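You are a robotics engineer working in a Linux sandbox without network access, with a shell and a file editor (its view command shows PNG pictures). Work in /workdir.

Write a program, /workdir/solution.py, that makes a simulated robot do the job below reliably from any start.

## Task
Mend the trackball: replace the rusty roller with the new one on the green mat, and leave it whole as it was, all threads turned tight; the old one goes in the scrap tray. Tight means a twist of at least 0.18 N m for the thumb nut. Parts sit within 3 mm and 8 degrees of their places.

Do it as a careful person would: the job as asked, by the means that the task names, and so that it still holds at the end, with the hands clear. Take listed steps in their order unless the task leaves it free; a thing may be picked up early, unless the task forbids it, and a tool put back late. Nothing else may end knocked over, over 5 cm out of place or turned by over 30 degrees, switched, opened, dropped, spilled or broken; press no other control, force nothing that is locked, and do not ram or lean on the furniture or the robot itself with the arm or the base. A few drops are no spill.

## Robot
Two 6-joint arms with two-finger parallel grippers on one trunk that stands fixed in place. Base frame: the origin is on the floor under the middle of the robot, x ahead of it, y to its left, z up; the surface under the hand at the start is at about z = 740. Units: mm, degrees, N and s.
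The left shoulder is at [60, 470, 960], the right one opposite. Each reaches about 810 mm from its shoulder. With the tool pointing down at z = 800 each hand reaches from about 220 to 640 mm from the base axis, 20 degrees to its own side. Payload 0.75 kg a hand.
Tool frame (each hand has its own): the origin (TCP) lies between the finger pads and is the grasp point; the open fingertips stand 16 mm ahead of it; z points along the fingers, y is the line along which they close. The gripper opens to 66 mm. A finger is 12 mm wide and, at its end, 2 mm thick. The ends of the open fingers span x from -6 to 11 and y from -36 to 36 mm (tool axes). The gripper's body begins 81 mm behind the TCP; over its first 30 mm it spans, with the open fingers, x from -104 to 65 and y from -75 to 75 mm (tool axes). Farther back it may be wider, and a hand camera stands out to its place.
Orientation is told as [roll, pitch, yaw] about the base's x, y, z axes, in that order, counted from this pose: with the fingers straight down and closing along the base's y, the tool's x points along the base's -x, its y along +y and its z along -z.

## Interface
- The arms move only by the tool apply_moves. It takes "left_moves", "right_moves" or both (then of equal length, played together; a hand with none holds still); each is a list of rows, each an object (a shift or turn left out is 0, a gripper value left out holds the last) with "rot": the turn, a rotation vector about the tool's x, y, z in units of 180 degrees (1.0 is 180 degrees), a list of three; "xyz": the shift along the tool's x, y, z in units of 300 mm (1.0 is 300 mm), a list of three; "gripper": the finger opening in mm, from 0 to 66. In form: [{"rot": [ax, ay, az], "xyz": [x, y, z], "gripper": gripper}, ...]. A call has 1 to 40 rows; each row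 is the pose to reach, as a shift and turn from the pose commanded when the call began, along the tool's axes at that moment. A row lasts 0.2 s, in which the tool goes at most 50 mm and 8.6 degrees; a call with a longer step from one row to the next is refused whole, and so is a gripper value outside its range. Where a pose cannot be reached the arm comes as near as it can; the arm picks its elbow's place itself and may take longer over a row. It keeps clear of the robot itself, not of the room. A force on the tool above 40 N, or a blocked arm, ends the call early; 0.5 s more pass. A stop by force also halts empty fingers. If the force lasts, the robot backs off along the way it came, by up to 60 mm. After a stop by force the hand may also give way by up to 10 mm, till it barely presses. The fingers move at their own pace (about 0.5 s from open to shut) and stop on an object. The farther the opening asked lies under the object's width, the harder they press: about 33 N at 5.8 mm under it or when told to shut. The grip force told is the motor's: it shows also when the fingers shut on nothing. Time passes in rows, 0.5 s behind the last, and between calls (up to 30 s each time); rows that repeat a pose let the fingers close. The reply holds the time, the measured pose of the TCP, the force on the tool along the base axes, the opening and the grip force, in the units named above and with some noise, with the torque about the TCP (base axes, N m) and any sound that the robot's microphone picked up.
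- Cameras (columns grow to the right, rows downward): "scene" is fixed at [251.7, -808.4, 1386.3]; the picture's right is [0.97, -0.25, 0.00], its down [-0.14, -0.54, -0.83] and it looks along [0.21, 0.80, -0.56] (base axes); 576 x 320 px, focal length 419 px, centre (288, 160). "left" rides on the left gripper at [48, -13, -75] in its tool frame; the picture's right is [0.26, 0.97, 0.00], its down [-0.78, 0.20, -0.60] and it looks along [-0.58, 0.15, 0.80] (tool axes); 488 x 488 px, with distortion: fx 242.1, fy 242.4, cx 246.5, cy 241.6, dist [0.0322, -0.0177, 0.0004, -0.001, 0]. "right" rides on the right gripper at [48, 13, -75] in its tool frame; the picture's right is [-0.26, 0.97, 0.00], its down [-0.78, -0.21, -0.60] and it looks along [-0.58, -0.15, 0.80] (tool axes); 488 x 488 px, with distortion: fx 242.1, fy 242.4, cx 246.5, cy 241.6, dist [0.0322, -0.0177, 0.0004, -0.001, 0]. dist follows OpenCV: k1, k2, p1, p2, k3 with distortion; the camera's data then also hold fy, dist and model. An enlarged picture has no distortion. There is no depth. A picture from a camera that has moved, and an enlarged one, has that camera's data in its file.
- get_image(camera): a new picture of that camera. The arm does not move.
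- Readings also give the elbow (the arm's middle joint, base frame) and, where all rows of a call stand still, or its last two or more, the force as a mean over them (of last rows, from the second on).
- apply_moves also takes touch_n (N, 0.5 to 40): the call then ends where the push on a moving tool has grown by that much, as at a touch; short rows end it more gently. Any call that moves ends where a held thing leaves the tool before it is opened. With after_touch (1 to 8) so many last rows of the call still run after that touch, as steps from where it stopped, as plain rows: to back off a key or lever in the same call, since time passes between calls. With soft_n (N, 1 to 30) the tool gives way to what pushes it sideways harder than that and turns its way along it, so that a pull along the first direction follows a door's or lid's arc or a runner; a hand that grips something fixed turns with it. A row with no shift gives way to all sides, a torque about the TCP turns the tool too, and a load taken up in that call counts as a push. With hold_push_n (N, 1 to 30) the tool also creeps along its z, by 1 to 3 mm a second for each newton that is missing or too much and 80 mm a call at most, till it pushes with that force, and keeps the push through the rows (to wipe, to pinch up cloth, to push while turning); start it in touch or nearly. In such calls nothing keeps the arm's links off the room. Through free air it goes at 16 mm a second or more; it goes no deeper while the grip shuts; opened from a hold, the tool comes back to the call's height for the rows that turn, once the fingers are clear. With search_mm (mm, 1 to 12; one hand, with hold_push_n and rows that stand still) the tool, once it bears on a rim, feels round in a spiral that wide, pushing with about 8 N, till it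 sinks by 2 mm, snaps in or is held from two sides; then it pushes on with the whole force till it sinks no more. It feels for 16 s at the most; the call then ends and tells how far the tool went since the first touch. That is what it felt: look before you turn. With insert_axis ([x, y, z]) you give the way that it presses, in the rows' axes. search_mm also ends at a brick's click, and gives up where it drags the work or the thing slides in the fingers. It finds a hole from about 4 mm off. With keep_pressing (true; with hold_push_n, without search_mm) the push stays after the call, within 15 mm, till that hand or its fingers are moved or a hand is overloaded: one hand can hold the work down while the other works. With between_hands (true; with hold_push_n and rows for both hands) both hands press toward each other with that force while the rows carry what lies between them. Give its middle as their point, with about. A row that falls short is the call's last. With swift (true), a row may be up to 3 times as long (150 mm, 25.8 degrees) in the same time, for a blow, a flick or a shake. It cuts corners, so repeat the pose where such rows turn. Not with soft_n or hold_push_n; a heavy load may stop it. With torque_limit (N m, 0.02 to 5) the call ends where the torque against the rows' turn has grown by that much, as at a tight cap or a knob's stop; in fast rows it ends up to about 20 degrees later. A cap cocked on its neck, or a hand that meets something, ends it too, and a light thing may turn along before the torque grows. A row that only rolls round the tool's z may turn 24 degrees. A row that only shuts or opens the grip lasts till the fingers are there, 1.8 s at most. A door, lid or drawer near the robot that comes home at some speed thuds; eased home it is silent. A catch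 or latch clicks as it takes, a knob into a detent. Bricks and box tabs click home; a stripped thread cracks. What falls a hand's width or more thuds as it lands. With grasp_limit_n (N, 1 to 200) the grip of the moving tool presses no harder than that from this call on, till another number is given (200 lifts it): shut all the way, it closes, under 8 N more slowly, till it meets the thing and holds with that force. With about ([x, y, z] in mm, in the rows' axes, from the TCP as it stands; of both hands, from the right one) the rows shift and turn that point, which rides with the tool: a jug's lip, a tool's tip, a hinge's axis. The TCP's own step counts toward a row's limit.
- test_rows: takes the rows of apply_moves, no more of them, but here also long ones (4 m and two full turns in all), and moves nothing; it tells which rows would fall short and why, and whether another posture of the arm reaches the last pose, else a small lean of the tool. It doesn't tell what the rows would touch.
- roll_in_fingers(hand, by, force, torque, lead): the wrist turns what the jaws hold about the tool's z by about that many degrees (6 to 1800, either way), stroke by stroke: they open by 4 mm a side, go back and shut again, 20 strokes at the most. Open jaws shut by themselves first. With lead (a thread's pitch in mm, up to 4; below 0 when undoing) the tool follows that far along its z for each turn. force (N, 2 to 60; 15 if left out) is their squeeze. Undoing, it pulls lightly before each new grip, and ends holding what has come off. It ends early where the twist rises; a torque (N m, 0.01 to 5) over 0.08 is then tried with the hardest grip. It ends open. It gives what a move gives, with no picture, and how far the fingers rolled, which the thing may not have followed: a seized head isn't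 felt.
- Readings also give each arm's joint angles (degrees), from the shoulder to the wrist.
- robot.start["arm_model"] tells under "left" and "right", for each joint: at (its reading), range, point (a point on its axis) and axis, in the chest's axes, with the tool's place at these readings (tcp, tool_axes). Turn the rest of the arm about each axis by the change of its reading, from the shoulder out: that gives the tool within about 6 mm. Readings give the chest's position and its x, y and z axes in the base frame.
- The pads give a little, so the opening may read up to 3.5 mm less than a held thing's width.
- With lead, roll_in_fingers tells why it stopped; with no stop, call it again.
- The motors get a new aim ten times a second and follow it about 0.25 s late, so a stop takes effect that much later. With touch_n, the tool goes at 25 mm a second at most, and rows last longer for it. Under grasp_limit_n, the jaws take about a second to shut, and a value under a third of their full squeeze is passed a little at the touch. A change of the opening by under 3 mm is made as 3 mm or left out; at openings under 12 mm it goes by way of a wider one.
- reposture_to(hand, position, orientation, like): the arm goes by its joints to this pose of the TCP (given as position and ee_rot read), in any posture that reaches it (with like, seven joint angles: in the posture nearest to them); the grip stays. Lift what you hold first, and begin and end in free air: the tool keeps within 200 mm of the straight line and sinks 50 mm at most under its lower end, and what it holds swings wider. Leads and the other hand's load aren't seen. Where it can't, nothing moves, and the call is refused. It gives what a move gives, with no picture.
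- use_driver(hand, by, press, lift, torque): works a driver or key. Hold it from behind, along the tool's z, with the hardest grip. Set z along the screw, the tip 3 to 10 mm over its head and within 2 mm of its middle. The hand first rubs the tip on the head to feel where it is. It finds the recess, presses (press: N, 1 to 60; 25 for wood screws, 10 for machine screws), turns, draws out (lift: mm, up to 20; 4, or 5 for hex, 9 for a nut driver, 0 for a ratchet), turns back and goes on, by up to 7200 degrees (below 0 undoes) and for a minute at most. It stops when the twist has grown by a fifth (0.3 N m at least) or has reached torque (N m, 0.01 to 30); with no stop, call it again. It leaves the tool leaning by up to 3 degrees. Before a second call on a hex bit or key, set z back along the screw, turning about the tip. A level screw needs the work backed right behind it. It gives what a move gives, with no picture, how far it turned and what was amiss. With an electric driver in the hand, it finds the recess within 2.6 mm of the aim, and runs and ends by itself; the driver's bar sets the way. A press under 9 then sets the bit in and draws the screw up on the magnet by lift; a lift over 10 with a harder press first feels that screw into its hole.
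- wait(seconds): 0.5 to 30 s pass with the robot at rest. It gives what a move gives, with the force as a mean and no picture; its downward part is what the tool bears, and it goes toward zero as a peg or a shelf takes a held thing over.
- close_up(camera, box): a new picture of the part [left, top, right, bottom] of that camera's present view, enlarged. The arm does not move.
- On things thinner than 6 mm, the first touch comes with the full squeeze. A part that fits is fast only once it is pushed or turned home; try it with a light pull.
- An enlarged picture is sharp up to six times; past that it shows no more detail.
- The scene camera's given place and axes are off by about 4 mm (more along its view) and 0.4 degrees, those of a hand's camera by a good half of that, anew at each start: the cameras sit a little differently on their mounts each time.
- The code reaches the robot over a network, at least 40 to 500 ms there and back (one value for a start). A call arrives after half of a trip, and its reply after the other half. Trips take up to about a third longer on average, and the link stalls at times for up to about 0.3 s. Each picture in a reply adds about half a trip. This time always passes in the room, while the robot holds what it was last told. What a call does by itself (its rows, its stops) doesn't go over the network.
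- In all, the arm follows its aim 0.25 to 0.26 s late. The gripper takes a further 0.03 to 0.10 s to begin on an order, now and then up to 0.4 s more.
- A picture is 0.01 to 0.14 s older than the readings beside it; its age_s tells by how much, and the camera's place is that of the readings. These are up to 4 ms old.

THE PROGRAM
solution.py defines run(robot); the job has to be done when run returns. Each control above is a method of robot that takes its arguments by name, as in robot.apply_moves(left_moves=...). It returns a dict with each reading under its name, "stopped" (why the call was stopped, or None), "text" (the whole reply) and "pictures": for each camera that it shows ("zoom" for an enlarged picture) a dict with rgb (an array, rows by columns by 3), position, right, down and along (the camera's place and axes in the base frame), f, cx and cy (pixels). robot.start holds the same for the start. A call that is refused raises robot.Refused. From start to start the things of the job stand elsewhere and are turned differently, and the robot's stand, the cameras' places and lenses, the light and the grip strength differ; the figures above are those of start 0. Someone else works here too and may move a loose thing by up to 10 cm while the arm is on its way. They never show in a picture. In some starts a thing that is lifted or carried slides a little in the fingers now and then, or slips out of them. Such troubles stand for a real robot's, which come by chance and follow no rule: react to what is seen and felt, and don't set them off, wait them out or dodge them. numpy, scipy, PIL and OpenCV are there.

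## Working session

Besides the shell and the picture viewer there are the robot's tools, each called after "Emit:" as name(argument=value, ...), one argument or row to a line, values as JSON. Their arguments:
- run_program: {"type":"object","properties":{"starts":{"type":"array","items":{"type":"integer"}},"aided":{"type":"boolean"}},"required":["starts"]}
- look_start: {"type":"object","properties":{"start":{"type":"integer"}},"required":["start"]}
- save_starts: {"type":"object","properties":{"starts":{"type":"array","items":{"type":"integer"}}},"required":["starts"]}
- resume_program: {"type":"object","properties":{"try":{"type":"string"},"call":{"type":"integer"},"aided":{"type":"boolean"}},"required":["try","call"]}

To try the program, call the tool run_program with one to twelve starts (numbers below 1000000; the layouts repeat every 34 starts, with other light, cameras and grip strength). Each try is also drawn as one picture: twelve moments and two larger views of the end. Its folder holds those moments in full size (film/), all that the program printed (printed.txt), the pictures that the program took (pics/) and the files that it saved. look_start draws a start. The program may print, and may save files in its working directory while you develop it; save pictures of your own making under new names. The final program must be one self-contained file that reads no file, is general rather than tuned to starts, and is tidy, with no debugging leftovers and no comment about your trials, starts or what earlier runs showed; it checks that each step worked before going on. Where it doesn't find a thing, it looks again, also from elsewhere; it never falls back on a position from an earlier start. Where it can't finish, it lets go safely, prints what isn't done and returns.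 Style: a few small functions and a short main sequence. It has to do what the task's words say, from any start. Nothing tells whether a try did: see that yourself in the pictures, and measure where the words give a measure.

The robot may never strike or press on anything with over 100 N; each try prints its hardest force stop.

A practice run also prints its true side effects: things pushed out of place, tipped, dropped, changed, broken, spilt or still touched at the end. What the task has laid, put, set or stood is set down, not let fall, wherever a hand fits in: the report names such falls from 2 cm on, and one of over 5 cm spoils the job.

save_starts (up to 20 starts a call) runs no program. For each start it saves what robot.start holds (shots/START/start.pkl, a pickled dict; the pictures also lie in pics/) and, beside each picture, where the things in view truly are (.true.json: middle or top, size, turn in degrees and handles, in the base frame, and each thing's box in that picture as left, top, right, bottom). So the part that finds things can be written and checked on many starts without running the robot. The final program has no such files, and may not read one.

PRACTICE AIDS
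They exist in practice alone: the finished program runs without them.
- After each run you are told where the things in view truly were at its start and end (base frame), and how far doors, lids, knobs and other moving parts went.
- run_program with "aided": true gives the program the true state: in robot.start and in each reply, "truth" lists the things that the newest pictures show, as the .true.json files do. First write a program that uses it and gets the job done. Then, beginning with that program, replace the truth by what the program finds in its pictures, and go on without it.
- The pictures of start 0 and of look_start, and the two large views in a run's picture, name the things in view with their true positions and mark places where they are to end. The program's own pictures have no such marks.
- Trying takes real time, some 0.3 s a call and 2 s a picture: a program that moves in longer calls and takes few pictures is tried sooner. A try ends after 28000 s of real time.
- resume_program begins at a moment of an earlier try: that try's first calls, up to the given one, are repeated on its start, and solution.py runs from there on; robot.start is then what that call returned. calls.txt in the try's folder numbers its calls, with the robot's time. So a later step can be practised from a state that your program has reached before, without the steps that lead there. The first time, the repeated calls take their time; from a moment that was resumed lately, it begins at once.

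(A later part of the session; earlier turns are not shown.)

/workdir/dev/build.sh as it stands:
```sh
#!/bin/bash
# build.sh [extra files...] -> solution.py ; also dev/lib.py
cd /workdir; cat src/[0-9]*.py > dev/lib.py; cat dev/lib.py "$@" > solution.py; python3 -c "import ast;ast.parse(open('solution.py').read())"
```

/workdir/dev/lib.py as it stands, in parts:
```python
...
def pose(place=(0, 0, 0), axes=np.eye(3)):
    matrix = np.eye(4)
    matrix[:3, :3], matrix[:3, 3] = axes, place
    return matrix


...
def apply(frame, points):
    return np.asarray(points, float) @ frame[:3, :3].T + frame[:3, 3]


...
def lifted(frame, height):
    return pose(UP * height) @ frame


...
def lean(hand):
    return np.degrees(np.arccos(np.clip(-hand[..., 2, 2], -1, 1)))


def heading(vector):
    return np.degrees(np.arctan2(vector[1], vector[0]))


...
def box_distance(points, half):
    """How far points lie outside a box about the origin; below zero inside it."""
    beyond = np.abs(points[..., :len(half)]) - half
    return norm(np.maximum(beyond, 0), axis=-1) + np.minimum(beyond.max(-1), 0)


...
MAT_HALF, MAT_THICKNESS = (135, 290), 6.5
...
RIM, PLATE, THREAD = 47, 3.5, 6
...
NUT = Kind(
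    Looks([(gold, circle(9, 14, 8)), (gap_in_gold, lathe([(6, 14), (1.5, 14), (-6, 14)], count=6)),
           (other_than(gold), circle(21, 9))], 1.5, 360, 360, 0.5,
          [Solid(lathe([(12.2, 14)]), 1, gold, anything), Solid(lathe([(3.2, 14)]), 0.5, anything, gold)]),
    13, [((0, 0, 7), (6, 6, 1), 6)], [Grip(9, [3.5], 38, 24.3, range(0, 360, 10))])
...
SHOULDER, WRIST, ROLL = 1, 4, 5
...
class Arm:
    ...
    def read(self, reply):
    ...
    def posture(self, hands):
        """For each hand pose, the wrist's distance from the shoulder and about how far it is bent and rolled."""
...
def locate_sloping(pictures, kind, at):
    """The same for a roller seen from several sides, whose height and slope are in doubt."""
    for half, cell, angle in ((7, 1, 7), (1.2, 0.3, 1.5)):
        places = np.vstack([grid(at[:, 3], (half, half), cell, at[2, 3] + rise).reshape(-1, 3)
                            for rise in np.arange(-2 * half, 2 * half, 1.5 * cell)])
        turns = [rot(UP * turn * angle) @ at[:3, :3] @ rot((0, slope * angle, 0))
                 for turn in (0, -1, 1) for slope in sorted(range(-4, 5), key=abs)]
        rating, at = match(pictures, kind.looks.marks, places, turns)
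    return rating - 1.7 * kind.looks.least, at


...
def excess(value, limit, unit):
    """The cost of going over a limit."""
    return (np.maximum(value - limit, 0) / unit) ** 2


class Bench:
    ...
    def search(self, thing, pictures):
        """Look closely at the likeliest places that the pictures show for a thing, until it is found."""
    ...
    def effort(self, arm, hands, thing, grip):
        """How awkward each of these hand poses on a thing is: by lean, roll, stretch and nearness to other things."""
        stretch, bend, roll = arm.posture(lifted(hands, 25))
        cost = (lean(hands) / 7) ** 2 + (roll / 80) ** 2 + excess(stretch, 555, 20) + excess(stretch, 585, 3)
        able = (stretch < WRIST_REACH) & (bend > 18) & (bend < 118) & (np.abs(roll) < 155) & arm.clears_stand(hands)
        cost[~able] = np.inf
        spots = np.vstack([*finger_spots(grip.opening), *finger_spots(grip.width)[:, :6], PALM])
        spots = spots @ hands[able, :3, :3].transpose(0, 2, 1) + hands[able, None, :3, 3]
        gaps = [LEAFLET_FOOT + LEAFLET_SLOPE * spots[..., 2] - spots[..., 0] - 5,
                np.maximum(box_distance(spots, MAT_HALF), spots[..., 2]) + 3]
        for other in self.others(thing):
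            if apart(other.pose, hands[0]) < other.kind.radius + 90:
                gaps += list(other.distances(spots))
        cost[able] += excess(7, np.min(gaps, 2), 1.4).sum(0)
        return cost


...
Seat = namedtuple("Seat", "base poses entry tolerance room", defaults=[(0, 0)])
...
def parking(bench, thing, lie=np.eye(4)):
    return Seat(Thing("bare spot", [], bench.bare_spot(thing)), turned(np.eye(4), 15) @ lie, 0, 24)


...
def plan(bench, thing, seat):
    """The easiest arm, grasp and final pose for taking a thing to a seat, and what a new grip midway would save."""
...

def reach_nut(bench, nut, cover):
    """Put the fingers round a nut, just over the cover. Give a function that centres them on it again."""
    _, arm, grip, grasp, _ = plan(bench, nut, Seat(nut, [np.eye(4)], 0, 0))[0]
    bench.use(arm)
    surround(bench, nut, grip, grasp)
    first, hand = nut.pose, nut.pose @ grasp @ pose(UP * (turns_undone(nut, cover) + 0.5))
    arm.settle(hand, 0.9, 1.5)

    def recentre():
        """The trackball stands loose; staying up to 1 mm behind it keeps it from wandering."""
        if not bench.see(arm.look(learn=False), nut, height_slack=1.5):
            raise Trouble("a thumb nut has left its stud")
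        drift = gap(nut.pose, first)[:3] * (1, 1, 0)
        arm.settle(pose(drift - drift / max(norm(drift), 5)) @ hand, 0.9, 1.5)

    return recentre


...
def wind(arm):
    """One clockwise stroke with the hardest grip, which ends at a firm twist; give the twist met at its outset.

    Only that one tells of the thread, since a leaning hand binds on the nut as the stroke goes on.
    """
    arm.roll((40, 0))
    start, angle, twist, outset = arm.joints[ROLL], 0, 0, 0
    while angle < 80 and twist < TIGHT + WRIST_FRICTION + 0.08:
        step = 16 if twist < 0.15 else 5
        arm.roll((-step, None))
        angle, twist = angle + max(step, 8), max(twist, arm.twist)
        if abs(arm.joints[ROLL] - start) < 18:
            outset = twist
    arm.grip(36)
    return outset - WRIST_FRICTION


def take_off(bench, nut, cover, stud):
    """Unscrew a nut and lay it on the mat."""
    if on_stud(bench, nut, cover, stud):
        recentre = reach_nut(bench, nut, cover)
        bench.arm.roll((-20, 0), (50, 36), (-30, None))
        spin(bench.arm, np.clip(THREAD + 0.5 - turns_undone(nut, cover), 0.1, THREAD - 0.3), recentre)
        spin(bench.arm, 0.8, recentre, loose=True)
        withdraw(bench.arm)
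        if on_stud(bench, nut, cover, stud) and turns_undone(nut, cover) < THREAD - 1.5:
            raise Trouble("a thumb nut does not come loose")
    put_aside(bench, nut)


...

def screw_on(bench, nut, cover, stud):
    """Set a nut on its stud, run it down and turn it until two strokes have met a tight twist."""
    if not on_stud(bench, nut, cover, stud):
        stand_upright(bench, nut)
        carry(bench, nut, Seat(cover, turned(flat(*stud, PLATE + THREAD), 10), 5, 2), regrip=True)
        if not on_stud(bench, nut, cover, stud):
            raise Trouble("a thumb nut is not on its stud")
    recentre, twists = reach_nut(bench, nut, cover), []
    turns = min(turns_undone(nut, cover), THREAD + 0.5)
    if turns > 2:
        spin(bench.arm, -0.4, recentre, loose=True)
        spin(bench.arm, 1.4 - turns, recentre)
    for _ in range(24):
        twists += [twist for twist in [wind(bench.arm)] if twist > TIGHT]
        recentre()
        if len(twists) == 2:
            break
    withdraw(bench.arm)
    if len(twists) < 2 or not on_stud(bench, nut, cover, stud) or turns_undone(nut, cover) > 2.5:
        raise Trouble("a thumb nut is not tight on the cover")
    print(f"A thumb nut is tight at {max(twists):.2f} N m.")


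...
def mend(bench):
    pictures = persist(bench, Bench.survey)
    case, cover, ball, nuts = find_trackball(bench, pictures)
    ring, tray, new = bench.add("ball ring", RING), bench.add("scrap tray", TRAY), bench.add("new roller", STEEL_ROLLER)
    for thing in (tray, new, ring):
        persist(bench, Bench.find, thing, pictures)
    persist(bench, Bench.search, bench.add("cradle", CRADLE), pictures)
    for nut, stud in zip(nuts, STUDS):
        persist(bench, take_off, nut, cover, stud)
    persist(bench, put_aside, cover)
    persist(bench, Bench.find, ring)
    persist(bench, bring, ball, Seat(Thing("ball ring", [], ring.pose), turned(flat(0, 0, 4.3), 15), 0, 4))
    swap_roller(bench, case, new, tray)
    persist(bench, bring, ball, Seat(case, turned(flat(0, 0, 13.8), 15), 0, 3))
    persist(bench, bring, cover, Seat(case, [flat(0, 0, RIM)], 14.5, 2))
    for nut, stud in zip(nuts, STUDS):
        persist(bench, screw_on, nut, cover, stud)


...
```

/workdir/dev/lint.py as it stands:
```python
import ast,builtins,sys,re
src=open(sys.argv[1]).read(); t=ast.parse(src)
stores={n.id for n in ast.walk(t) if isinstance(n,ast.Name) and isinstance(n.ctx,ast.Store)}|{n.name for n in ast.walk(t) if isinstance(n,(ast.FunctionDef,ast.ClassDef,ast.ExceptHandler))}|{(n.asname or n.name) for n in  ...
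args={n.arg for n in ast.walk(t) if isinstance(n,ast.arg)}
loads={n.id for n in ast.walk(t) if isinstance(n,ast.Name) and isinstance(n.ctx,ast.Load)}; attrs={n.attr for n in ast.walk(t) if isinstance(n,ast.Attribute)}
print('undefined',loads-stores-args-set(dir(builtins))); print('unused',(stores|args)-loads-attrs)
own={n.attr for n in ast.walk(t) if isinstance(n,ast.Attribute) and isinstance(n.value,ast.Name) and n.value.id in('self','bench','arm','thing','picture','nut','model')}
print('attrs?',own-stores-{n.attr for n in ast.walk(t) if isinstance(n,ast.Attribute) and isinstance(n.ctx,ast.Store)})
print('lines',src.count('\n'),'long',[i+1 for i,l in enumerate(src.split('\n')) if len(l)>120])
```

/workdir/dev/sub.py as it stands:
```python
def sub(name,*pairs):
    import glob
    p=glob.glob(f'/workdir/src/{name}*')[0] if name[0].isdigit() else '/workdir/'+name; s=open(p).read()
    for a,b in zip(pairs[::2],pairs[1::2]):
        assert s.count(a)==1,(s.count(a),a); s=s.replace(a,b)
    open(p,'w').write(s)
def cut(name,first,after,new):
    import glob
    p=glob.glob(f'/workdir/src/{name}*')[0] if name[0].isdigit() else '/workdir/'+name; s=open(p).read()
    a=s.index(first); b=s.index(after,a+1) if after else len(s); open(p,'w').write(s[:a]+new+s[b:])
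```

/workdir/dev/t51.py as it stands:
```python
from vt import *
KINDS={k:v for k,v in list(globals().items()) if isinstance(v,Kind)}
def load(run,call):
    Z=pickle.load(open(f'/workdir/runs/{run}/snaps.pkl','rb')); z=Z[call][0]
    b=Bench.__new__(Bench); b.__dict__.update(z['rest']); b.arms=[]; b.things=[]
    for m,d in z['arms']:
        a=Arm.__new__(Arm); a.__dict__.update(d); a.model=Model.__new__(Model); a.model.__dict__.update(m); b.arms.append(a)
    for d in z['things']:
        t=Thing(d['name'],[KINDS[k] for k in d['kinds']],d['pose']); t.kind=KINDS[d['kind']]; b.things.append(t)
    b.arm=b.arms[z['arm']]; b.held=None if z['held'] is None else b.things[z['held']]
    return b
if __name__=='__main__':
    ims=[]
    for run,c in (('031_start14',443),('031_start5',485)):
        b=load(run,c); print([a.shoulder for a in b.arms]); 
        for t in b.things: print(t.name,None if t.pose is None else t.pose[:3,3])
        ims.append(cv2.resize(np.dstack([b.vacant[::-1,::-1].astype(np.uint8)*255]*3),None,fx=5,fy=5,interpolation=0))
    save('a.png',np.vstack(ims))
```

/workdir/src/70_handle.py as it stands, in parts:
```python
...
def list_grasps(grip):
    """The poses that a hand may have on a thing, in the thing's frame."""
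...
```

```bash
cd /workdir; cat > dev/t79.py <<'E'
import sys,re,pickle,numpy as np
for run in sys.argv[2:]:
    d='/workdir/runs/'+run+'/'; L=open(d+'notes.txt').read().split('\n'); P={p[0]:p for p in pickle.load(open(d+'path.pkl','rb'))}
    i0=[i for i,l in enumerate(L) if l.startswith('spin')][-1]; print(run); last=None; k=0
    for i in range(i0,len(L)):
        l=L[i]
        if l.startswith('  see') and 'nut' in l: last=float(re.search(r'\] (\S+) \S+$',l).group(1))
        if l.startswith('   wind'):
            n=int(l.split()[1]); nx=[x for x in L[i:] if x.startswith('  see')][0]; y=float(re.search(r'\] (\S+) \S+$',nx).group(1))
            a=n-1
            while P[a-1][4]<30 if a-1 in P else False: a-=1
            k+=1
            if k>int(sys.argv[1]): break
            def phi(H): z=H[:3,2]; lev=np.cross(z,[0,0,1]); lev/=np.linalg.norm(lev); return (np.degrees(np.arctan2(lev@H[:3,0],lev@H[:3,1]))+90)%180-90
            print(n,'%4d'%((y-last+180)%360-180),' '.join('%d:%d'%(phi(P[j][2]),100*P[j][5]) for j in range(a,n)))
E
python3 dev/t79.py 17 040_start94 040_start78 040_start109 040_start92
```

```text
040_start94
1025  -63 -39:-11 -24:2 -8:6 5:25 10:28 15:27 20:26 25:15
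1040  -61 -41:1 -25:2 -10:0 4:17 9:32 14:27 18:29 24:17
1053  -60 -41:-15 -26:14 -10:-3 4:17 8:18 13:35 18:21 23:21
1069  -60 -40:-14 -25:7 -10:0 4:25 9:23 14:30 19:29 24:18
1086  -60 -40:-7 -25:13 -9:-2 5:20 9:31 14:32 19:11 24:27
1101  -67 -40:-9 -25:4 -9:3 5:13 20:20 25:28 31:9
1116  -47 -40:-15 -25:1 -10:11 4:21 9:23 13:28 18:48
1123  -10 -40:-13 -28:38
1137   -4 -39:-1 -25:25 -20:24 -15:29 -9:16 -4:11 0:21 4:35 8:52
1150   -2 -39:-20 -25:29 -21:30 -15:26 -10:14 -5:11 0:15 3:34 7:45
1163   -2 -39:-27 -26:26 -21:32 -16:35 -11:27 -6:16 -1:11 3:19 7:45
1174   -1 -40:-7 -26:14 -10:26 -5:26 0:20 3:25 7:46
1188   -1 -39:-27 -26:14 -10:22 -5:21 0:16 3:21 7:40
1201   -1 -39:-25 -25:11 -10:32 -5:20 0:17 4:19 8:37 12:50
1212    0 -40:-7 -25:9 -11:35 -5:19 0:22 4:19 8:40
1229   -1 -39:-9 -25:6 -10:36 -5:25 0:19 4:31 8:24 12:52
1245   -1 -39:-7 -25:13 -10:35 -5:24 0:19 4:14 8:37 13:54
040_start78
1260  -59 -39:-13 -24:22 -19:13 -14:10 -9:6 -4:13 0:8 4:15 8:31 13:23
1274  -72 -39:-16 -25:8 -9:11 5:17 10:29 15:22 20:19 25:17
1292  -59 -39:-8 -24:-2 -9:10 5:18 10:32 15:24 20:17 25:28
1308  -61 -40:-9 -25:9 -9:3 5:20 9:17 14:25 20:25 24:22
1323  -49 -40:-6 -26:15 -21:5 -16:12 -11:0 -6:7 -1:11 2:13 7:23 12:19
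1335  -71 -41:-11 -25:0 -10:5 4:17 9:28 14:19 18:32 24:20
1353  -60 -39:-9 -24:10 -9:13 5:16 10:24 15:30 20:12 25:20
1367  -60 -40:-17 -25:0 -9:12 4:22 9:22 14:27 19:28 24:25
1383  -60 -40:-5 -25:4 -9:9 5:18 10:24 14:32 20:19 25:16
1396  -44 -40:1 -25:-2 -9:10 5:23 9:41
1412  -15 -39:-16 -25:16 -20:15 -15:18 -10:20 -5:27 -1:35 3:36 7:35 13:26
1424   -4 -39:-14 -26:27 -21:22 -15:22 -10:8 -5:19 0:33 2:39
1431    0 -40:-16 -27:38
1445   -2 -37:-11 -24:29 -19:28 -13:17 -8:9 -3:14 0:32 4:38
1469   -2 -39:-20 -25:28 -20:27 -15:22 -10:25 -5:14 0:6 3:32 8:43
1484   -2 -39:-13 -26:26 -21:32 -16:34 -11:33 -5:15 0:3 3:32 7:47
1497   -2 -39:-30 -25:21 -21:31 -16:27 -11:33 -5:14 0:10 3:19 7:52
040_start109
953  -62 -39:-9 -25:11 -8:7 5:18 10:24 15:17 20:30 25:24
966  -61 -40:-5 -26:0 -10:0 4:19 9:25 14:24 18:29 24:20
980  -60 -41:-14 -26:8 -10:-1 3:17 8:33 13:23 18:31 23:24
994  -60 -41:-12 -26:11 -10:9 3:19 8:30 13:19 18:20 23:18
1009  -60 -40:-10 -25:-1 -10:2 4:15 8:24 13:29 19:23 23:25
1022  -60 -41:-9 -26:7 -10:1 4:17 8:29 13:19 18:28 23:25
1037  -60 -41:-2 -26:10 -10:8 4:15 8:15 13:23 18:30 23:18
1053  -59 -40:-11 -25:2 -10:-1 5:15 9:17 14:34 19:31 24:34
1071  -19 -40:-13 -26:19 -21:29 -16:33 -12:30 -6:23 -1:22 2:27 8:24 12:39
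1083   -2 -40:-10 -25:5 -11:30 -5:35 0:20 3:29 9:29 13:43
1100   -2 -40:-16 -26:16 -20:7 -16:13 -11:35 -6:31 -1:20 2:25 7:28 12:28
1118   -2 -40:-9 -26:23 -20:7 -15:13 -11:20 -7:32 -2:32 2:35 7:26 12:20
1137   -2 -38:-17 -25:32 -19:17 -14:13 -9:24 -5:31 -1:39
1148   -1 -40:-1 -26:26 -20:22 -15:6 -9:14 -6:23 -1:45
1161   -2 -39:-11 -26:25 -20:22 -15:10 -9:0 -6:30 -1:37 3:38
1176    0 -38:-28 -25:27 -20:21 -14:4 -10:5 -5:20 -1:48
1186   -1 -36:-42 -24:24 -19:19 -14:16 -8:2 -4:24 0:42
040_start92
965  -71 -39:-14 -25:-1 -9:-2 5:14 21:17 26:8 31:21
980  -55 -41:-4 -26:11 -10:0 4:15 9:17 13:32 18:32 23:16
996  -60 -41:-9 -25:9 -9:0 4:29 9:21 14:19 19:27 24:21
1010  -60 -40:-5 -26:11 -10:-1 4:19 8:16 13:22 18:29 23:27
1027  -60 -40:-1 -25:14 -9:9 4:26 9:16 14:29 19:15 24:12
1040  -60 -41:-14 -27:10 -10:-3 3:17 8:15 13:21 18:24 23:31
1058  -60 -39:-16 -24:-2 -9:1 5:17 10:16 15:24 20:15 25:30
1076  -34 -40:5 -25:7 -9:16 -5:28 0:31 3:51
1090   -4 -39:-25 -25:33 -21:24 -15:18 -10:28 -5:13 0:21 3:30 7:46
1103   -2 -40:-8 -26:34 -21:29 -15:15 -11:24 -5:9 0:17 3:27 7:58
```

```bash
cd /workdir; PYTHONPATH=dev python3 - <<'E'
from sub import *
sub('80','''which ends at a firm twist; give the twist met at its outset.

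    Only that one tells of the thread, since a leaning hand binds on the nut as the stroke goes on.
''','''which ends at a firm twist; give the twist in its first half.

    Only that one tells of the thread, since a leaning hand binds on the nut in the second half.
''','abs(arm.joints[ROLL] - start) < 18','abs(arm.joints[ROLL] - start) < 37')
sub('60','''        cost = (lean(hands) / 7) ** 2 + (roll / 80) ** 2 + excess(stretch, 555, 20) + excess(stretch, 585, 3)
''','''        cost = ((lean(hands) / 7) ** 2 + (roll / 80) ** 2 + excess(np.abs(roll), 115, 12)
                + excess(stretch, 555, 20) + excess(stretch, 585, 3))
''')
E
sed -i 's/outset/early/g' src/80_nuts.py; dev/build.sh dev/devtools.py; python3 dev/lint.py dev/lib.py; cat > dev/t80.py <<'E'
from t51 import *
for run,c in (('040_start78',1633),('040_start94',1344),('040_start94',1379),('040_start78',1069)):
    b=load(run,c); nut=b.things[4]; p=plan(b,nut,Seat(nut,[np.eye(4)],0,0))[0]; H=(nut.pose@p.grasp)[None]
    print(run,c,p.arm.side,'%.1f'%p.cost,lean(H),p.arm.posture(H))
for run in ('040_start72','039_start67'):
    b=load(run,59); r=b.things[7]; b.held=r; s=parking(b,r); b.held=None; p=plan(b,r,s)[0]
    print(r.pose[:3,3],box_distance(apply(r.pose, np.outer((-1.1, 1.1), (20, 0, 0))),MAT_HALF),s.base.pose[:3,3],p.arm.side,p.cost,p.grasp[:3,3])
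E
cd dev; python3 t80.py; cd ..; grep -E "tri .*new|TROUBLE" runs/040_start72/notes.txt | cut -c1-125 | sed 's/true.*//' | grep -E "TROUBLE| 0\.[0-9][0-9] z" | head -30
```

```text
undefined set()
unused {'_', 'run', '__init__'}
attrs? set()
lines 1429 long []
040_start78 1633 left 61.6 [27.02] (array([582.78]), array([56.9]), array([133.42]))
040_start94 1344 left 45.2 [20.98] (array([582.74]), array([59.75]), array([-28.92]))
040_start94 1379 left 50.9 [27.05] (array([584.37]), array([62.87]), array([60.18]))
040_start78 1069 left 25.0 [21.01] (array([583.23]), array([57.93]), array([1.77]))
[-127.   -80.3    0. ] [  3.49 -19.49] [-99. -46.   0.] left 1.919440447909003 [0. 0. 4.]
[-122.8  -31.9    0. ] [  3.49 -27.89] [ -99. -234.    0.] left 8.385461859961007 [-0.19  0.    5.28]
  tri 50 new roller 0.53 z-0.6 s0; -> [-127.   -80.3    0.    -0.     0.   -58.5] 
  tri 574 new roller 0.06 z10.4 s10; 0.03 z6.7 s-3; -> [ 82.6 -12.7  10.4  -1.5  -9.9  -8.6] 
TROUBLE 578 the new roller is not as it was
  tri 667 new roller 0.04 z-16.6 s-13; 0.16 z-13.5 s-23; -> [  84.1  357.8  -13.5   23.5   -5.2 -101.9] 
TROUBLE 694 the fingers do not get round the new roller
  tri 716 new roller 0.06 z-8.2 s-34; -0.04 z-15.7 s-15; 0.08 z-7.8 s-33; -> [ 87.8 358.3  -7.8  34.6  -5.4 -93.6] 
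TROUBLE 721 the new roller is not as it was
  tri 770 new roller 0.04 z-17.3 s-13; 0.10 z-11.4 s-29; -> [ 94.6 358.3 -11.4  30.7   4.2 -83. ] 
TROUBLE 797 the fingers do not get round the new roller
  tri 818 new roller 0.05 z-9.4 s-30; -0.03 z-19.7 s-14; -> [ 98.6 358.8 -11.4  30.7   4.2 -77. ] 
  tri 834 new roller 0.09 z-14.7 s-19; 0.16 z-12.8 s-24; -> [159.4 357.9 -12.8  24.9  -2.5 -95.3] 
TROUBLE 839 the new roller is not as it was
  tri 860 new roller 0.11 z-14.1 s-24; 0.12 z-13.9 s-24; -> [158.3 357.9 -13.9  24.9  -1.8 -99.9] 
TROUBLE 865 the new roller is not as it was
  tri 887 new roller 0.12 z-15.2 s-21; -> [158.3 357.9 -13.9  24.9  -1.8 -99.9] 
  tri 914 new roller -0.01 z-14.1 s-18; 0.16 z-13.6 s-24; 0.04 z-15.4 s-23; -> [  83.8  357.7  -13.6   24.5   -5.2 -101.3] tr
TROUBLE 919 the new roller is not as it was
  tri 941 new roller 0.10 z-11.7 s-28; 0.11 z-10.7 s-29; 0.09 z-12.0 s-28; -> [  83.8  357.7  -13.6   24.5   -5.2 -101.3] tru
  tri 955 new roller -0.15 z-1.6 s1; -0.03 z-14.0 s-22; 0.03 z-13.2 s-27; -> [182.  355.   -6.5  -0.    0.  -82.4] 
  tri 969 new roller 0.01 z-15.4 s-19; 0.09 z-12.9 s-27; -> [ 92.5 349.   -6.5  -0.    0.  -82.4] 
  tri 983 new roller 0.04 z-17.3 s-13; -> [  86.   349.    -6.5   -0.     0.  -102.4] 
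  tri 1001 new roller 0.05 z8.8 s3; -0.04 z3.4 s-7; -> [  81.    -2.5    8.1   -0.     0.  -172.4] 
  tri 1048 new roller 0.01 z-6.8 s19; -0.07 z4.1 s11; -> [ -84.5 -302.    -6.5   -0.     0.   -82.4] 
  tri 1062 new roller 0.15 z-14.5 s-27; 0.07 z-11.9 s-29; -> [ 84.9 358.3 -14.5  27.6  -5.1 -99.7] 
TROUBLE 1067 the new roller is not as it was
  tri 1089 new roller 0.14 z-12.8 s-28; 0.12 z-12.4 s-29; -> [ 85.3 358.3 -12.8  29.2  -4.6 -98.2] 
TROUBLE 1094 the new roller is not as it was
  tri 1117 new roller 0.12 z-13.2 s-29; 0.11 z-14.1 s-28; -> [ 85.3 358.3 -12.8  29.2  -4.6 -98.2] 
  tri 1131 new roller 0.13 z-15.7 s-20; -0.08 z-20.2 s-8; -> [158.5 357.5 -15.7  20.8  -2.8 -97.4] 
TROUBLE 1136 the new roller is not as it was
```

```bash
cd /workdir; python3 - <<'E'
import glob,re,numpy as np
R=[]
for f in glob.glob('/workdir/runs/03[3-9]_*/notes.txt')+glob.glob('/workdir/runs/040_*/notes.txt'):
    for l in open(f):
        if l.startswith('  tri') and l.count('[')>1:
            m,z,s=max(tuple(map(float,x)) for x in re.findall(r'(-?\d\.\d\d) z(\S+) s(\S+);',l)); a,b=[np.array(x.split(),float) for x in re.findall(r'\[(.*?)\]',l)][:2]
            if np.linalg.norm(a[:2]-b[:2])<6 and b[2]<9: R.append((z-20*abs(s)/57-(b[2]-6.5)))
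print(len(R),np.percentile(R,[0,1,5,50,100]))
E
cat > dev/t81.py <<'E'
from t51 import *
for run,c in (('040_start78',1633),('040_start94',1379),('040_start94',1344)):
    b=load(run,c); nut=b.things[4]; g=NUT.grips[0]; G=list_grasps(g); H=nut.pose@G; a=b.arms[0]
    e=b.effort(a,H,nut,g); st,be,ro=a.posture(lifted(H,25)); print(nut.pose[:3,3],b.things[0].pose[:3,3],b.things[1].pose[:3,3],heading(b.things[0].pose[:,0]),heading(b.things[1].pose[:,0]))
    for i in np.flatnonzero((np.abs(ro)<6)&np.isfinite(e)): print('  ',lean(H[i]).round(),st[i].round(),ro[i].round(),e[i].round(1))
E
cd dev; python3 t81.py
```

```text
137 [-8.35087719 -5.876      -3.42491228 -1.          0.8       ]
[ 72.91 -55.82  50.53] [30.77 -2.3  47.32] [29.06 -0.    0.17] -6.609709476481142 -0.02664707337217092
   30.0 555.0 -6.0 45.2
   27.0 565.0 -5.0 41.9
   24.0 576.0 -5.0 39.7
   21.0 587.0 -4.0 38.8
[ 68.67 -55.89  50.8 ] [27.49 -1.58 47.03] [30.15 -0.63  0.06] -7.927022297594004 0.5716609632035916
   18.0 587.0 -6.0 46.9
[ 75.09 -54.04  51.34] [31.19 -1.93 47.37] [30.15 -0.63  0.06] -5.070494633552539 0.5716609632035916
   30.0 547.0 -4.0 33.9
   27.0 557.0 -4.0 30.4
   24.0 568.0 -3.0 27.7
   21.0 579.0 -3.0 25.9
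   18.0 590.0 -3.0 27.7
```

```bash
cd /workdir; PYTHONPATH=dev python3 - <<'E'
from sub import *
sub('50','''    return rating - 1.7 * kind.looks.least, at
''','''    above_table = at[2, 3] - kind.radius * abs(at[2, 0]) > -MAT_THICKNESS - 9
    return rating * above_table - 1.7 * kind.looks.least, at
''')
sub('80','''def reach_nut(bench, nut, cover):''','''def reach_nut(bench, nut, case, cover):''',
'''    _, arm, grip, grasp, _ = plan(''','''    case.pose = lifted(cover.pose, -RIM)
    _, arm, grip, grasp, _ = plan(''',
'def take_off(bench, nut, cover, stud):','def take_off(bench, nut, case, cover, stud):',
'recentre = reach_nut(bench, nut, cover)\n','recentre = reach_nut(bench, nut, case, cover)\n',
'def screw_on(bench, nut, cover, stud):','def screw_on(bench, nut, case, cover, stud):',
'twists = reach_nut(bench, nut, cover), []','twists = reach_nut(bench, nut, case, cover), []')
sub('90','take_off, nut, cover, stud','take_off, nut, case, cover, stud','screw_on, nut, cover, stud','screw_on, nut, case, cover, stud')
E
dev/build.sh dev/devtools.py; python3 dev/lint.py dev/lib.py; cat src/80_nuts.py; rm -rf src_v5; cp -r src src_v5
```

```text
undefined set()
unused {'_', '__init__', 'run'}
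attrs? set()
lines 1431 long []
# ---------------------------------------------------------------- thumb nuts

TIGHT, WRIST_FRICTION = 0.18, 0.12


def on_stud(bench, nut, cover, stud):
    """Look whether a nut is on its stud, and measure how high. Anywhere else it may lie any way up."""
    bench.find(cover)
    nut.kinds, nut.kind = [NUT], NUT
    guesses = np.array([flat(*stud, PLATE + height) for height in (0, THREAD / 2, THREAD)])
    for turn in (0, 60, -60):
        picture = bench.view(cover.pose @ guesses[0], turn, 70)
        if bench.see(picture, cover) and nut.measure(picture, cover.pose @ guesses, (0.3, 0.3, 5, 0.1, 0.1, 0)):
            return True
    nut.kinds = [NUT, NUT_OVERTURNED, NUT_ON_EDGE]
    return False


def turns_undone(nut, cover):
    """The thread's pitch is 1 mm, so this is the nut's height over the cover."""
    return nut.pose[2, 3] - cover.pose[2, 3] - PLATE


def reach_nut(bench, nut, case, cover):
    """Put the fingers round a nut, just over the cover. Give a function that centres them on it again."""
    case.pose = lifted(cover.pose, -RIM)
    _, arm, grip, grasp, _ = plan(bench, nut, Seat(nut, [np.eye(4)], 0, 0))[0]
    bench.use(arm)
    surround(bench, nut, grip, grasp)
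    first, hand = nut.pose, nut.pose @ grasp @ pose(UP * (turns_undone(nut, cover) + 0.5))
    arm.settle(hand, 0.9, 1.5)

    def recentre():
        """The trackball stands loose; staying up to 1 mm behind it keeps it from wandering."""
        if not bench.see(arm.look(learn=False), nut, height_slack=1.5):
            raise Trouble("a thumb nut has left its stud")
        drift = gap(nut.pose, first)[:3] * (1, 1, 0)
        arm.settle(pose(drift - drift / max(norm(drift), 5)) @ hand, 0.9, 1.5)

    return recentre


def spin(arm, turns, recentre, loose=False):
    """Turn a nut with a light grip, anticlockwise if turns is positive.

    A leaning hand rocks the nut, so it takes shorter strokes, most of all at the loose end of the thread.
    """
    scope = 360 / (lean(arm.hand) + 1) if loose else max(120 - 4 * lean(arm.hand), 60)
    count = int(abs(turns) * 180 / min(scope, 110, 165 - abs(arm.joints[ROLL]))) + 1
    half = turns * 180 / count
    for _ in range(count):
        arm.roll((-half, 21), (2 * half, 36), (-half, None))
        recentre()


def wind(arm):
    """One clockwise stroke with the hardest grip, which ends at a firm twist; give the twist in its first half.

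    Only that one tells of the thread, since a leaning hand binds on the nut in the second half.
    """
    arm.roll((40, 0))
    start, angle, twist, early = arm.joints[ROLL], 0, 0, 0
    while angle < 80 and twist < TIGHT + WRIST_FRICTION + 0.08:
        step = 16 if twist < 0.15 else 5
        arm.roll((-step, None))
        angle, twist = angle + max(step, 8), max(twist, arm.twist)
        if abs(arm.joints[ROLL] - start) < 37:
            early = twist
    arm.grip(36)
    return early - WRIST_FRICTION


def take_off(bench, nut, case, cover, stud):
    """Unscrew a nut and lay it on the mat."""
    if on_stud(bench, nut, cover, stud):
        recentre = reach_nut(bench, nut, case, cover)
        bench.arm.roll((-20, 0), (50, 36), (-30, None))
        spin(bench.arm, np.clip(THREAD + 0.5 - turns_undone(nut, cover), 0.1, THREAD - 0.3), recentre)
        spin(bench.arm, 0.8, recentre, loose=True)
        withdraw(bench.arm)
        if on_stud(bench, nut, cover, stud) and turns_undone(nut, cover) < THREAD - 1.5:
            raise Trouble("a thumb nut does not come loose")
    put_aside(bench, nut)


def stand_upright(bench, nut):
    """Get a nut onto the mat and, while it lies upside down or on its edge, tip it over."""
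    for _ in range(5):
        put_aside(bench, nut)
        if nut.kind is NUT:
            return
        carry(bench, nut, parking(bench, nut, nut.kind.tipped))
        bench.lay(nut)
    raise Trouble("a thumb nut does not stand upright")


def screw_on(bench, nut, case, cover, stud):
    """Set a nut on its stud, run it down and turn it until two strokes have met a tight twist."""
    if not on_stud(bench, nut, cover, stud):
        stand_upright(bench, nut)
        carry(bench, nut, Seat(cover, turned(flat(*stud, PLATE + THREAD), 10), 5, 2), regrip=True)
        if not on_stud(bench, nut, cover, stud):
            raise Trouble("a thumb nut is not on its stud")
    recentre, twists = reach_nut(bench, nut, case, cover), []
    turns = min(turns_undone(nut, cover), THREAD + 0.5)
    if turns > 2:
        spin(bench.arm, -0.4, recentre, loose=True)
        spin(bench.arm, 1.4 - turns, recentre)
    for _ in range(24):
        twists += [twist for twist in [wind(bench.arm)] if twist > TIGHT]
        recentre()
        if len(twists) == 2:
            break
    withdraw(bench.arm)
    if len(twists) < 2 or not on_stud(bench, nut, cover, stud) or turns_undone(nut, cover) > 2.5:
        raise Trouble("a thumb nut is not tight on the cover")
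    print(f"A thumb nut is tight at {max(twists):.2f} N m.")
```

```bash
cd /workdir; cat > dev/t82.py <<'E'
import sys,re,pickle,glob,numpy as np
free=[];rest=[]
for d in sorted(glob.glob('/workdir/runs/03[3-9]_*/')+glob.glob('/workdir/runs/04*/')):
    t=open(d+'notes.txt').read()
    if 'true' not in t: continue
    P={p[0]:p for p in pickle.load(open(d+'path.pkl','rb'))}
    for part in t.split('\nscrew_on')[1:]:
        L=part.split('\n'); last=None; S=[]
        for i,l in enumerate(L):
            if l.startswith('  see') and 'nut' in l: last=float(re.search(r'\] (\S+) \S+$',l).group(1))
            if l.startswith('   wind'):
                n=int(l.split()[1]); nx=[x for x in L[i:] if x.startswith('  see')]
                if not nx or 'NOT' in nx[0]: break
                y=float(re.search(r'\] (\S+) \S+$',nx[0]).group(1)); a=n-1
                while a-1 in P and P[a-1][4]<30: a-=1
                e=max([P[j][5] for j in range(a+1,n) if abs(P[j][3][5]-P[a][3][5])<37]+[0]); lean=np.degrees(np.arccos(-P[a][2][2,2]))
                S.append((e,(y-last+180)%360-180,abs(P[n-1][3][5]-P[a][3][5]),max(P[j][5] for j in range(a,n))))
        free+=[(s[0],d[-13:]) for s,s2 in zip(S,S[1:]) if s2[1]<-25]
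        k=[i for i,s in enumerate(S) if s[0]>.30]
        if len(k)>=2: rest.append((round(lean),d[-13:-1],len(S)-1-k[1],sum(s[1] for s in S[k[1]+1:]),S[k[1]][1],max(s[3] for s in S[:k[1]+1])))
free.sort(); print(len(free),free[-6:],np.median([f[0] for f in free]))
print(len(rest),'last stroke advance',np.percentile([r[4] for r in rest],[0,5,50]),'peak',np.percentile([r[5] for r in rest],[0,5,50])); print([r for r in rest if r[3]<-3])
E
python3 dev/t82.py
```

```text
Traceback (most recent call last):
  File "/workdir/dev/t82.py", line 6, in <module>
    P={p[0]:p for p in pickle.load(open(d+'path.pkl','rb'))}
                                   ~~~~^^^^^^^^^^^^^^^^^^^
FileNotFoundError: [Errno 2] No such file or directory: '/workdir/runs/034_start27/path.pkl'
```

```bash
cd /workdir; sed -i "s/if 'true' not in t: continue/if 'true' not in t or 'screw_on' not in t or 'END' not in t or '034_' in d: continue/" dev/t82.py; python3 dev/t82.py | sed 's/np.float64//g'
```

```text
447 [((0.1561606115419144), '/033_start20/'), ((0.15728194323411385), '/040_start78/'), ((0.17361955199300486), '/033_start20/'), ((0.1756074058502792), '/036_start47/'), ((0.19103697816040854), '040_start112/'), ((0.22355698183460154), '/040_start78/')] 0.08596763376572725
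105 last stroke advance [-10.  -7.  -2.] peak [0.36699677 0.40445553 0.45747056]
[(0, 's/033_start0', 13, -10.0, 0.0, (0.45030728490709016)), (13, '/033_start19', 9, -10.0, -1.0, (0.4048276508781722)), (12, '/033_start20', 10, -12.0, -2.0, (0.4823767902843855)), (10, '/033_start31', 7, -7.0, -1.0, (0.4043624943943198)), (1, '/033_start32', 7, -10.0, -1.0, (0.435976795640429)), (13, '/033_start32', 4, -6.0, -1.0, (0.5073303272346797)), (1, '/033_start33', 4, -8.0, -2.0, (0.4774754759621837)), (12, 's/033_start4', 6, -8.0, -5.0, (0.4334625881750345)), (0, '/035_start36', 8, -6.0, -1.0, (0.5229808979464831)), (1, '/035_start39', 3, -5.0, -5.0, (0.48158370448801324)), (12, '/035_start39', 4, -6.0, -2.0, (0.36699676787769475)), (13, '/035_start48', 10, -12.0, -1.0, (0.45272636025800095)), (1, '/035_start49', 13, -10.0, -5.0, (0.4960892021447258)), (14, '/035_start49', 7, -9.0, -3.0, (0.4196947447943666)), (1, '/035_start58', 3, -6.0, -3.0, (0.4895305194353351)), (22, '/035_start58', 3, -4.0, -3.0, (0.5090217995796521)), (1, '/035_start59', 4, -5.0, -6.0, (0.4307908258620706)), (21, '/035_start59', 3, -4.0, -7.0, (0.48121325815825516)), (1, '/035_start60', 1, -4.0, -4.0, (0.4377036953544459)), (13, '/035_start65', 10, -15.0, -2.0, (0.49546843855791856)), (0, '/036_start40', 4, -4.0, -3.0, (0.46819077701654893)), (12, '/036_start40', 14, -17.0, -1.0, (0.41256192476594844)), (6, '/036_start42', 7, -10.0, -4.0, (0.4544588525693019)), (6, '/036_start47', 2, -4.0, -2.0, (0.4412822584330381)), (1, '/036_start50', 3, -5.0, -4.0, (0.40982133192810627)), (1, '/036_start51', 4, -8.0, 0.0, (0.433352930720564)), (0, '/039_start44', 12, -13.0, -1.0, (0.39982160863035016)), (0, '/039_start63', 18, -12.0, -1.0, (0.45190786056856486)), (0, '/039_start68', 3, -8.0, -5.0, (0.3939888525486357)),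 (1, '/039_start70', 3, -6.0, -3.0, (0.4345070951430587)), (0, '/039_start70', 5, -4.0, -1.0, (0.4263129982091417)), (12, '/039_start71', 4, -6.0, -3.0, (0.4248215258030827)), (12, '/039_start87', 14, -11.0, -3.0, (0.48353221814338004)), (21, '040_start109', 8, -12.0, -2.0, (0.43141955183235026)), (1, '040_start112', 9, -9.0, -6.0, (0.46777462250317453)), (21, '/040_start75', 3, -6.0, -10.0, (0.47182192623567565)), (22, '/040_start78', 8, -9.0, -2.0, (0.4788819553319096)), (1, '/040_start79', 2, -4.0, -4.0, (0.48660324666684035)), (6, '/040_start79', 6, -5.0, -1.0, (0.49679635055346255)), (1, '/040_start83', 1, -4.0, -1.0, (0.41372097557799586)), (21, '/040_start94', 14, -13.0, -2.0, (0.5273449002895222))]
```

```bash
cd /workdir; PYTHONPATH=dev python3 - <<'E'
from sub import *
sub('80','until two strokes','until three strokes','len(twists) == 2','len(twists) == 3','len(twists) < 2','len(twists) < 3')
E
dev/build.sh; python3 - <<'E'
t=open('/workdir/solution.py').read().rstrip()+'\n'; open('/workdir/solution.py','w').write(t)
E
python3 dev/lint.py solution.py; grep -n "open(\|pickle\|truth\|print(" solution.py; tail -32 solution.py; rm -rf src_v5; cp -r src src_v5; cp solution.py final_v5.py
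```

```text
undefined set()
unused {'run', '__init__', '_'}
attrs? set()
lines 1431 long []
1361:    print(f"A thumb nut is tight at {max(twists):.2f} N m.")
1431:        print(f"The trackball is not mended: {trouble}.")
    persist(bench, bring, new, Seat(case, turned(slot, 180), 8, 2.5))


def mend(bench):
    pictures = persist(bench, Bench.survey)
    case, cover, ball, nuts = find_trackball(bench, pictures)
    ring, tray, new = bench.add("ball ring", RING), bench.add("scrap tray", TRAY), bench.add("new roller", STEEL_ROLLER)
    for thing in (tray, new, ring):
        persist(bench, Bench.find, thing, pictures)
    persist(bench, Bench.search, bench.add("cradle", CRADLE), pictures)
    persist(bench, put_aside, new)
    for nut, stud in zip(nuts, STUDS):
        persist(bench, take_off, nut, case, cover, stud)
    persist(bench, put_aside, cover)
    persist(bench, Bench.find, ring)
    persist(bench, bring, ball, Seat(Thing("ball ring", [], ring.pose), turned(flat(0, 0, 4.3), 15), 0, 4))
    swap_roller(bench, case, new, tray)
    persist(bench, bring, ball, Seat(case, turned(flat(0, 0, 13.8), 15), 0, 3))
    persist(bench, bring, cover, Seat(case, [flat(0, 0, RIM)], 14.5, 2))
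    for nut, stud in zip(nuts, STUDS):
        persist(bench, screw_on, nut, case, cover, stud)


def run(robot):
    try:
        bench = Bench(robot)
        try:
            mend(bench)
        finally:
            persist(bench, Bench.park, bench.arm)
    except Trouble as trouble:
        print(f"The trackball is not mended: {trouble}.")
```

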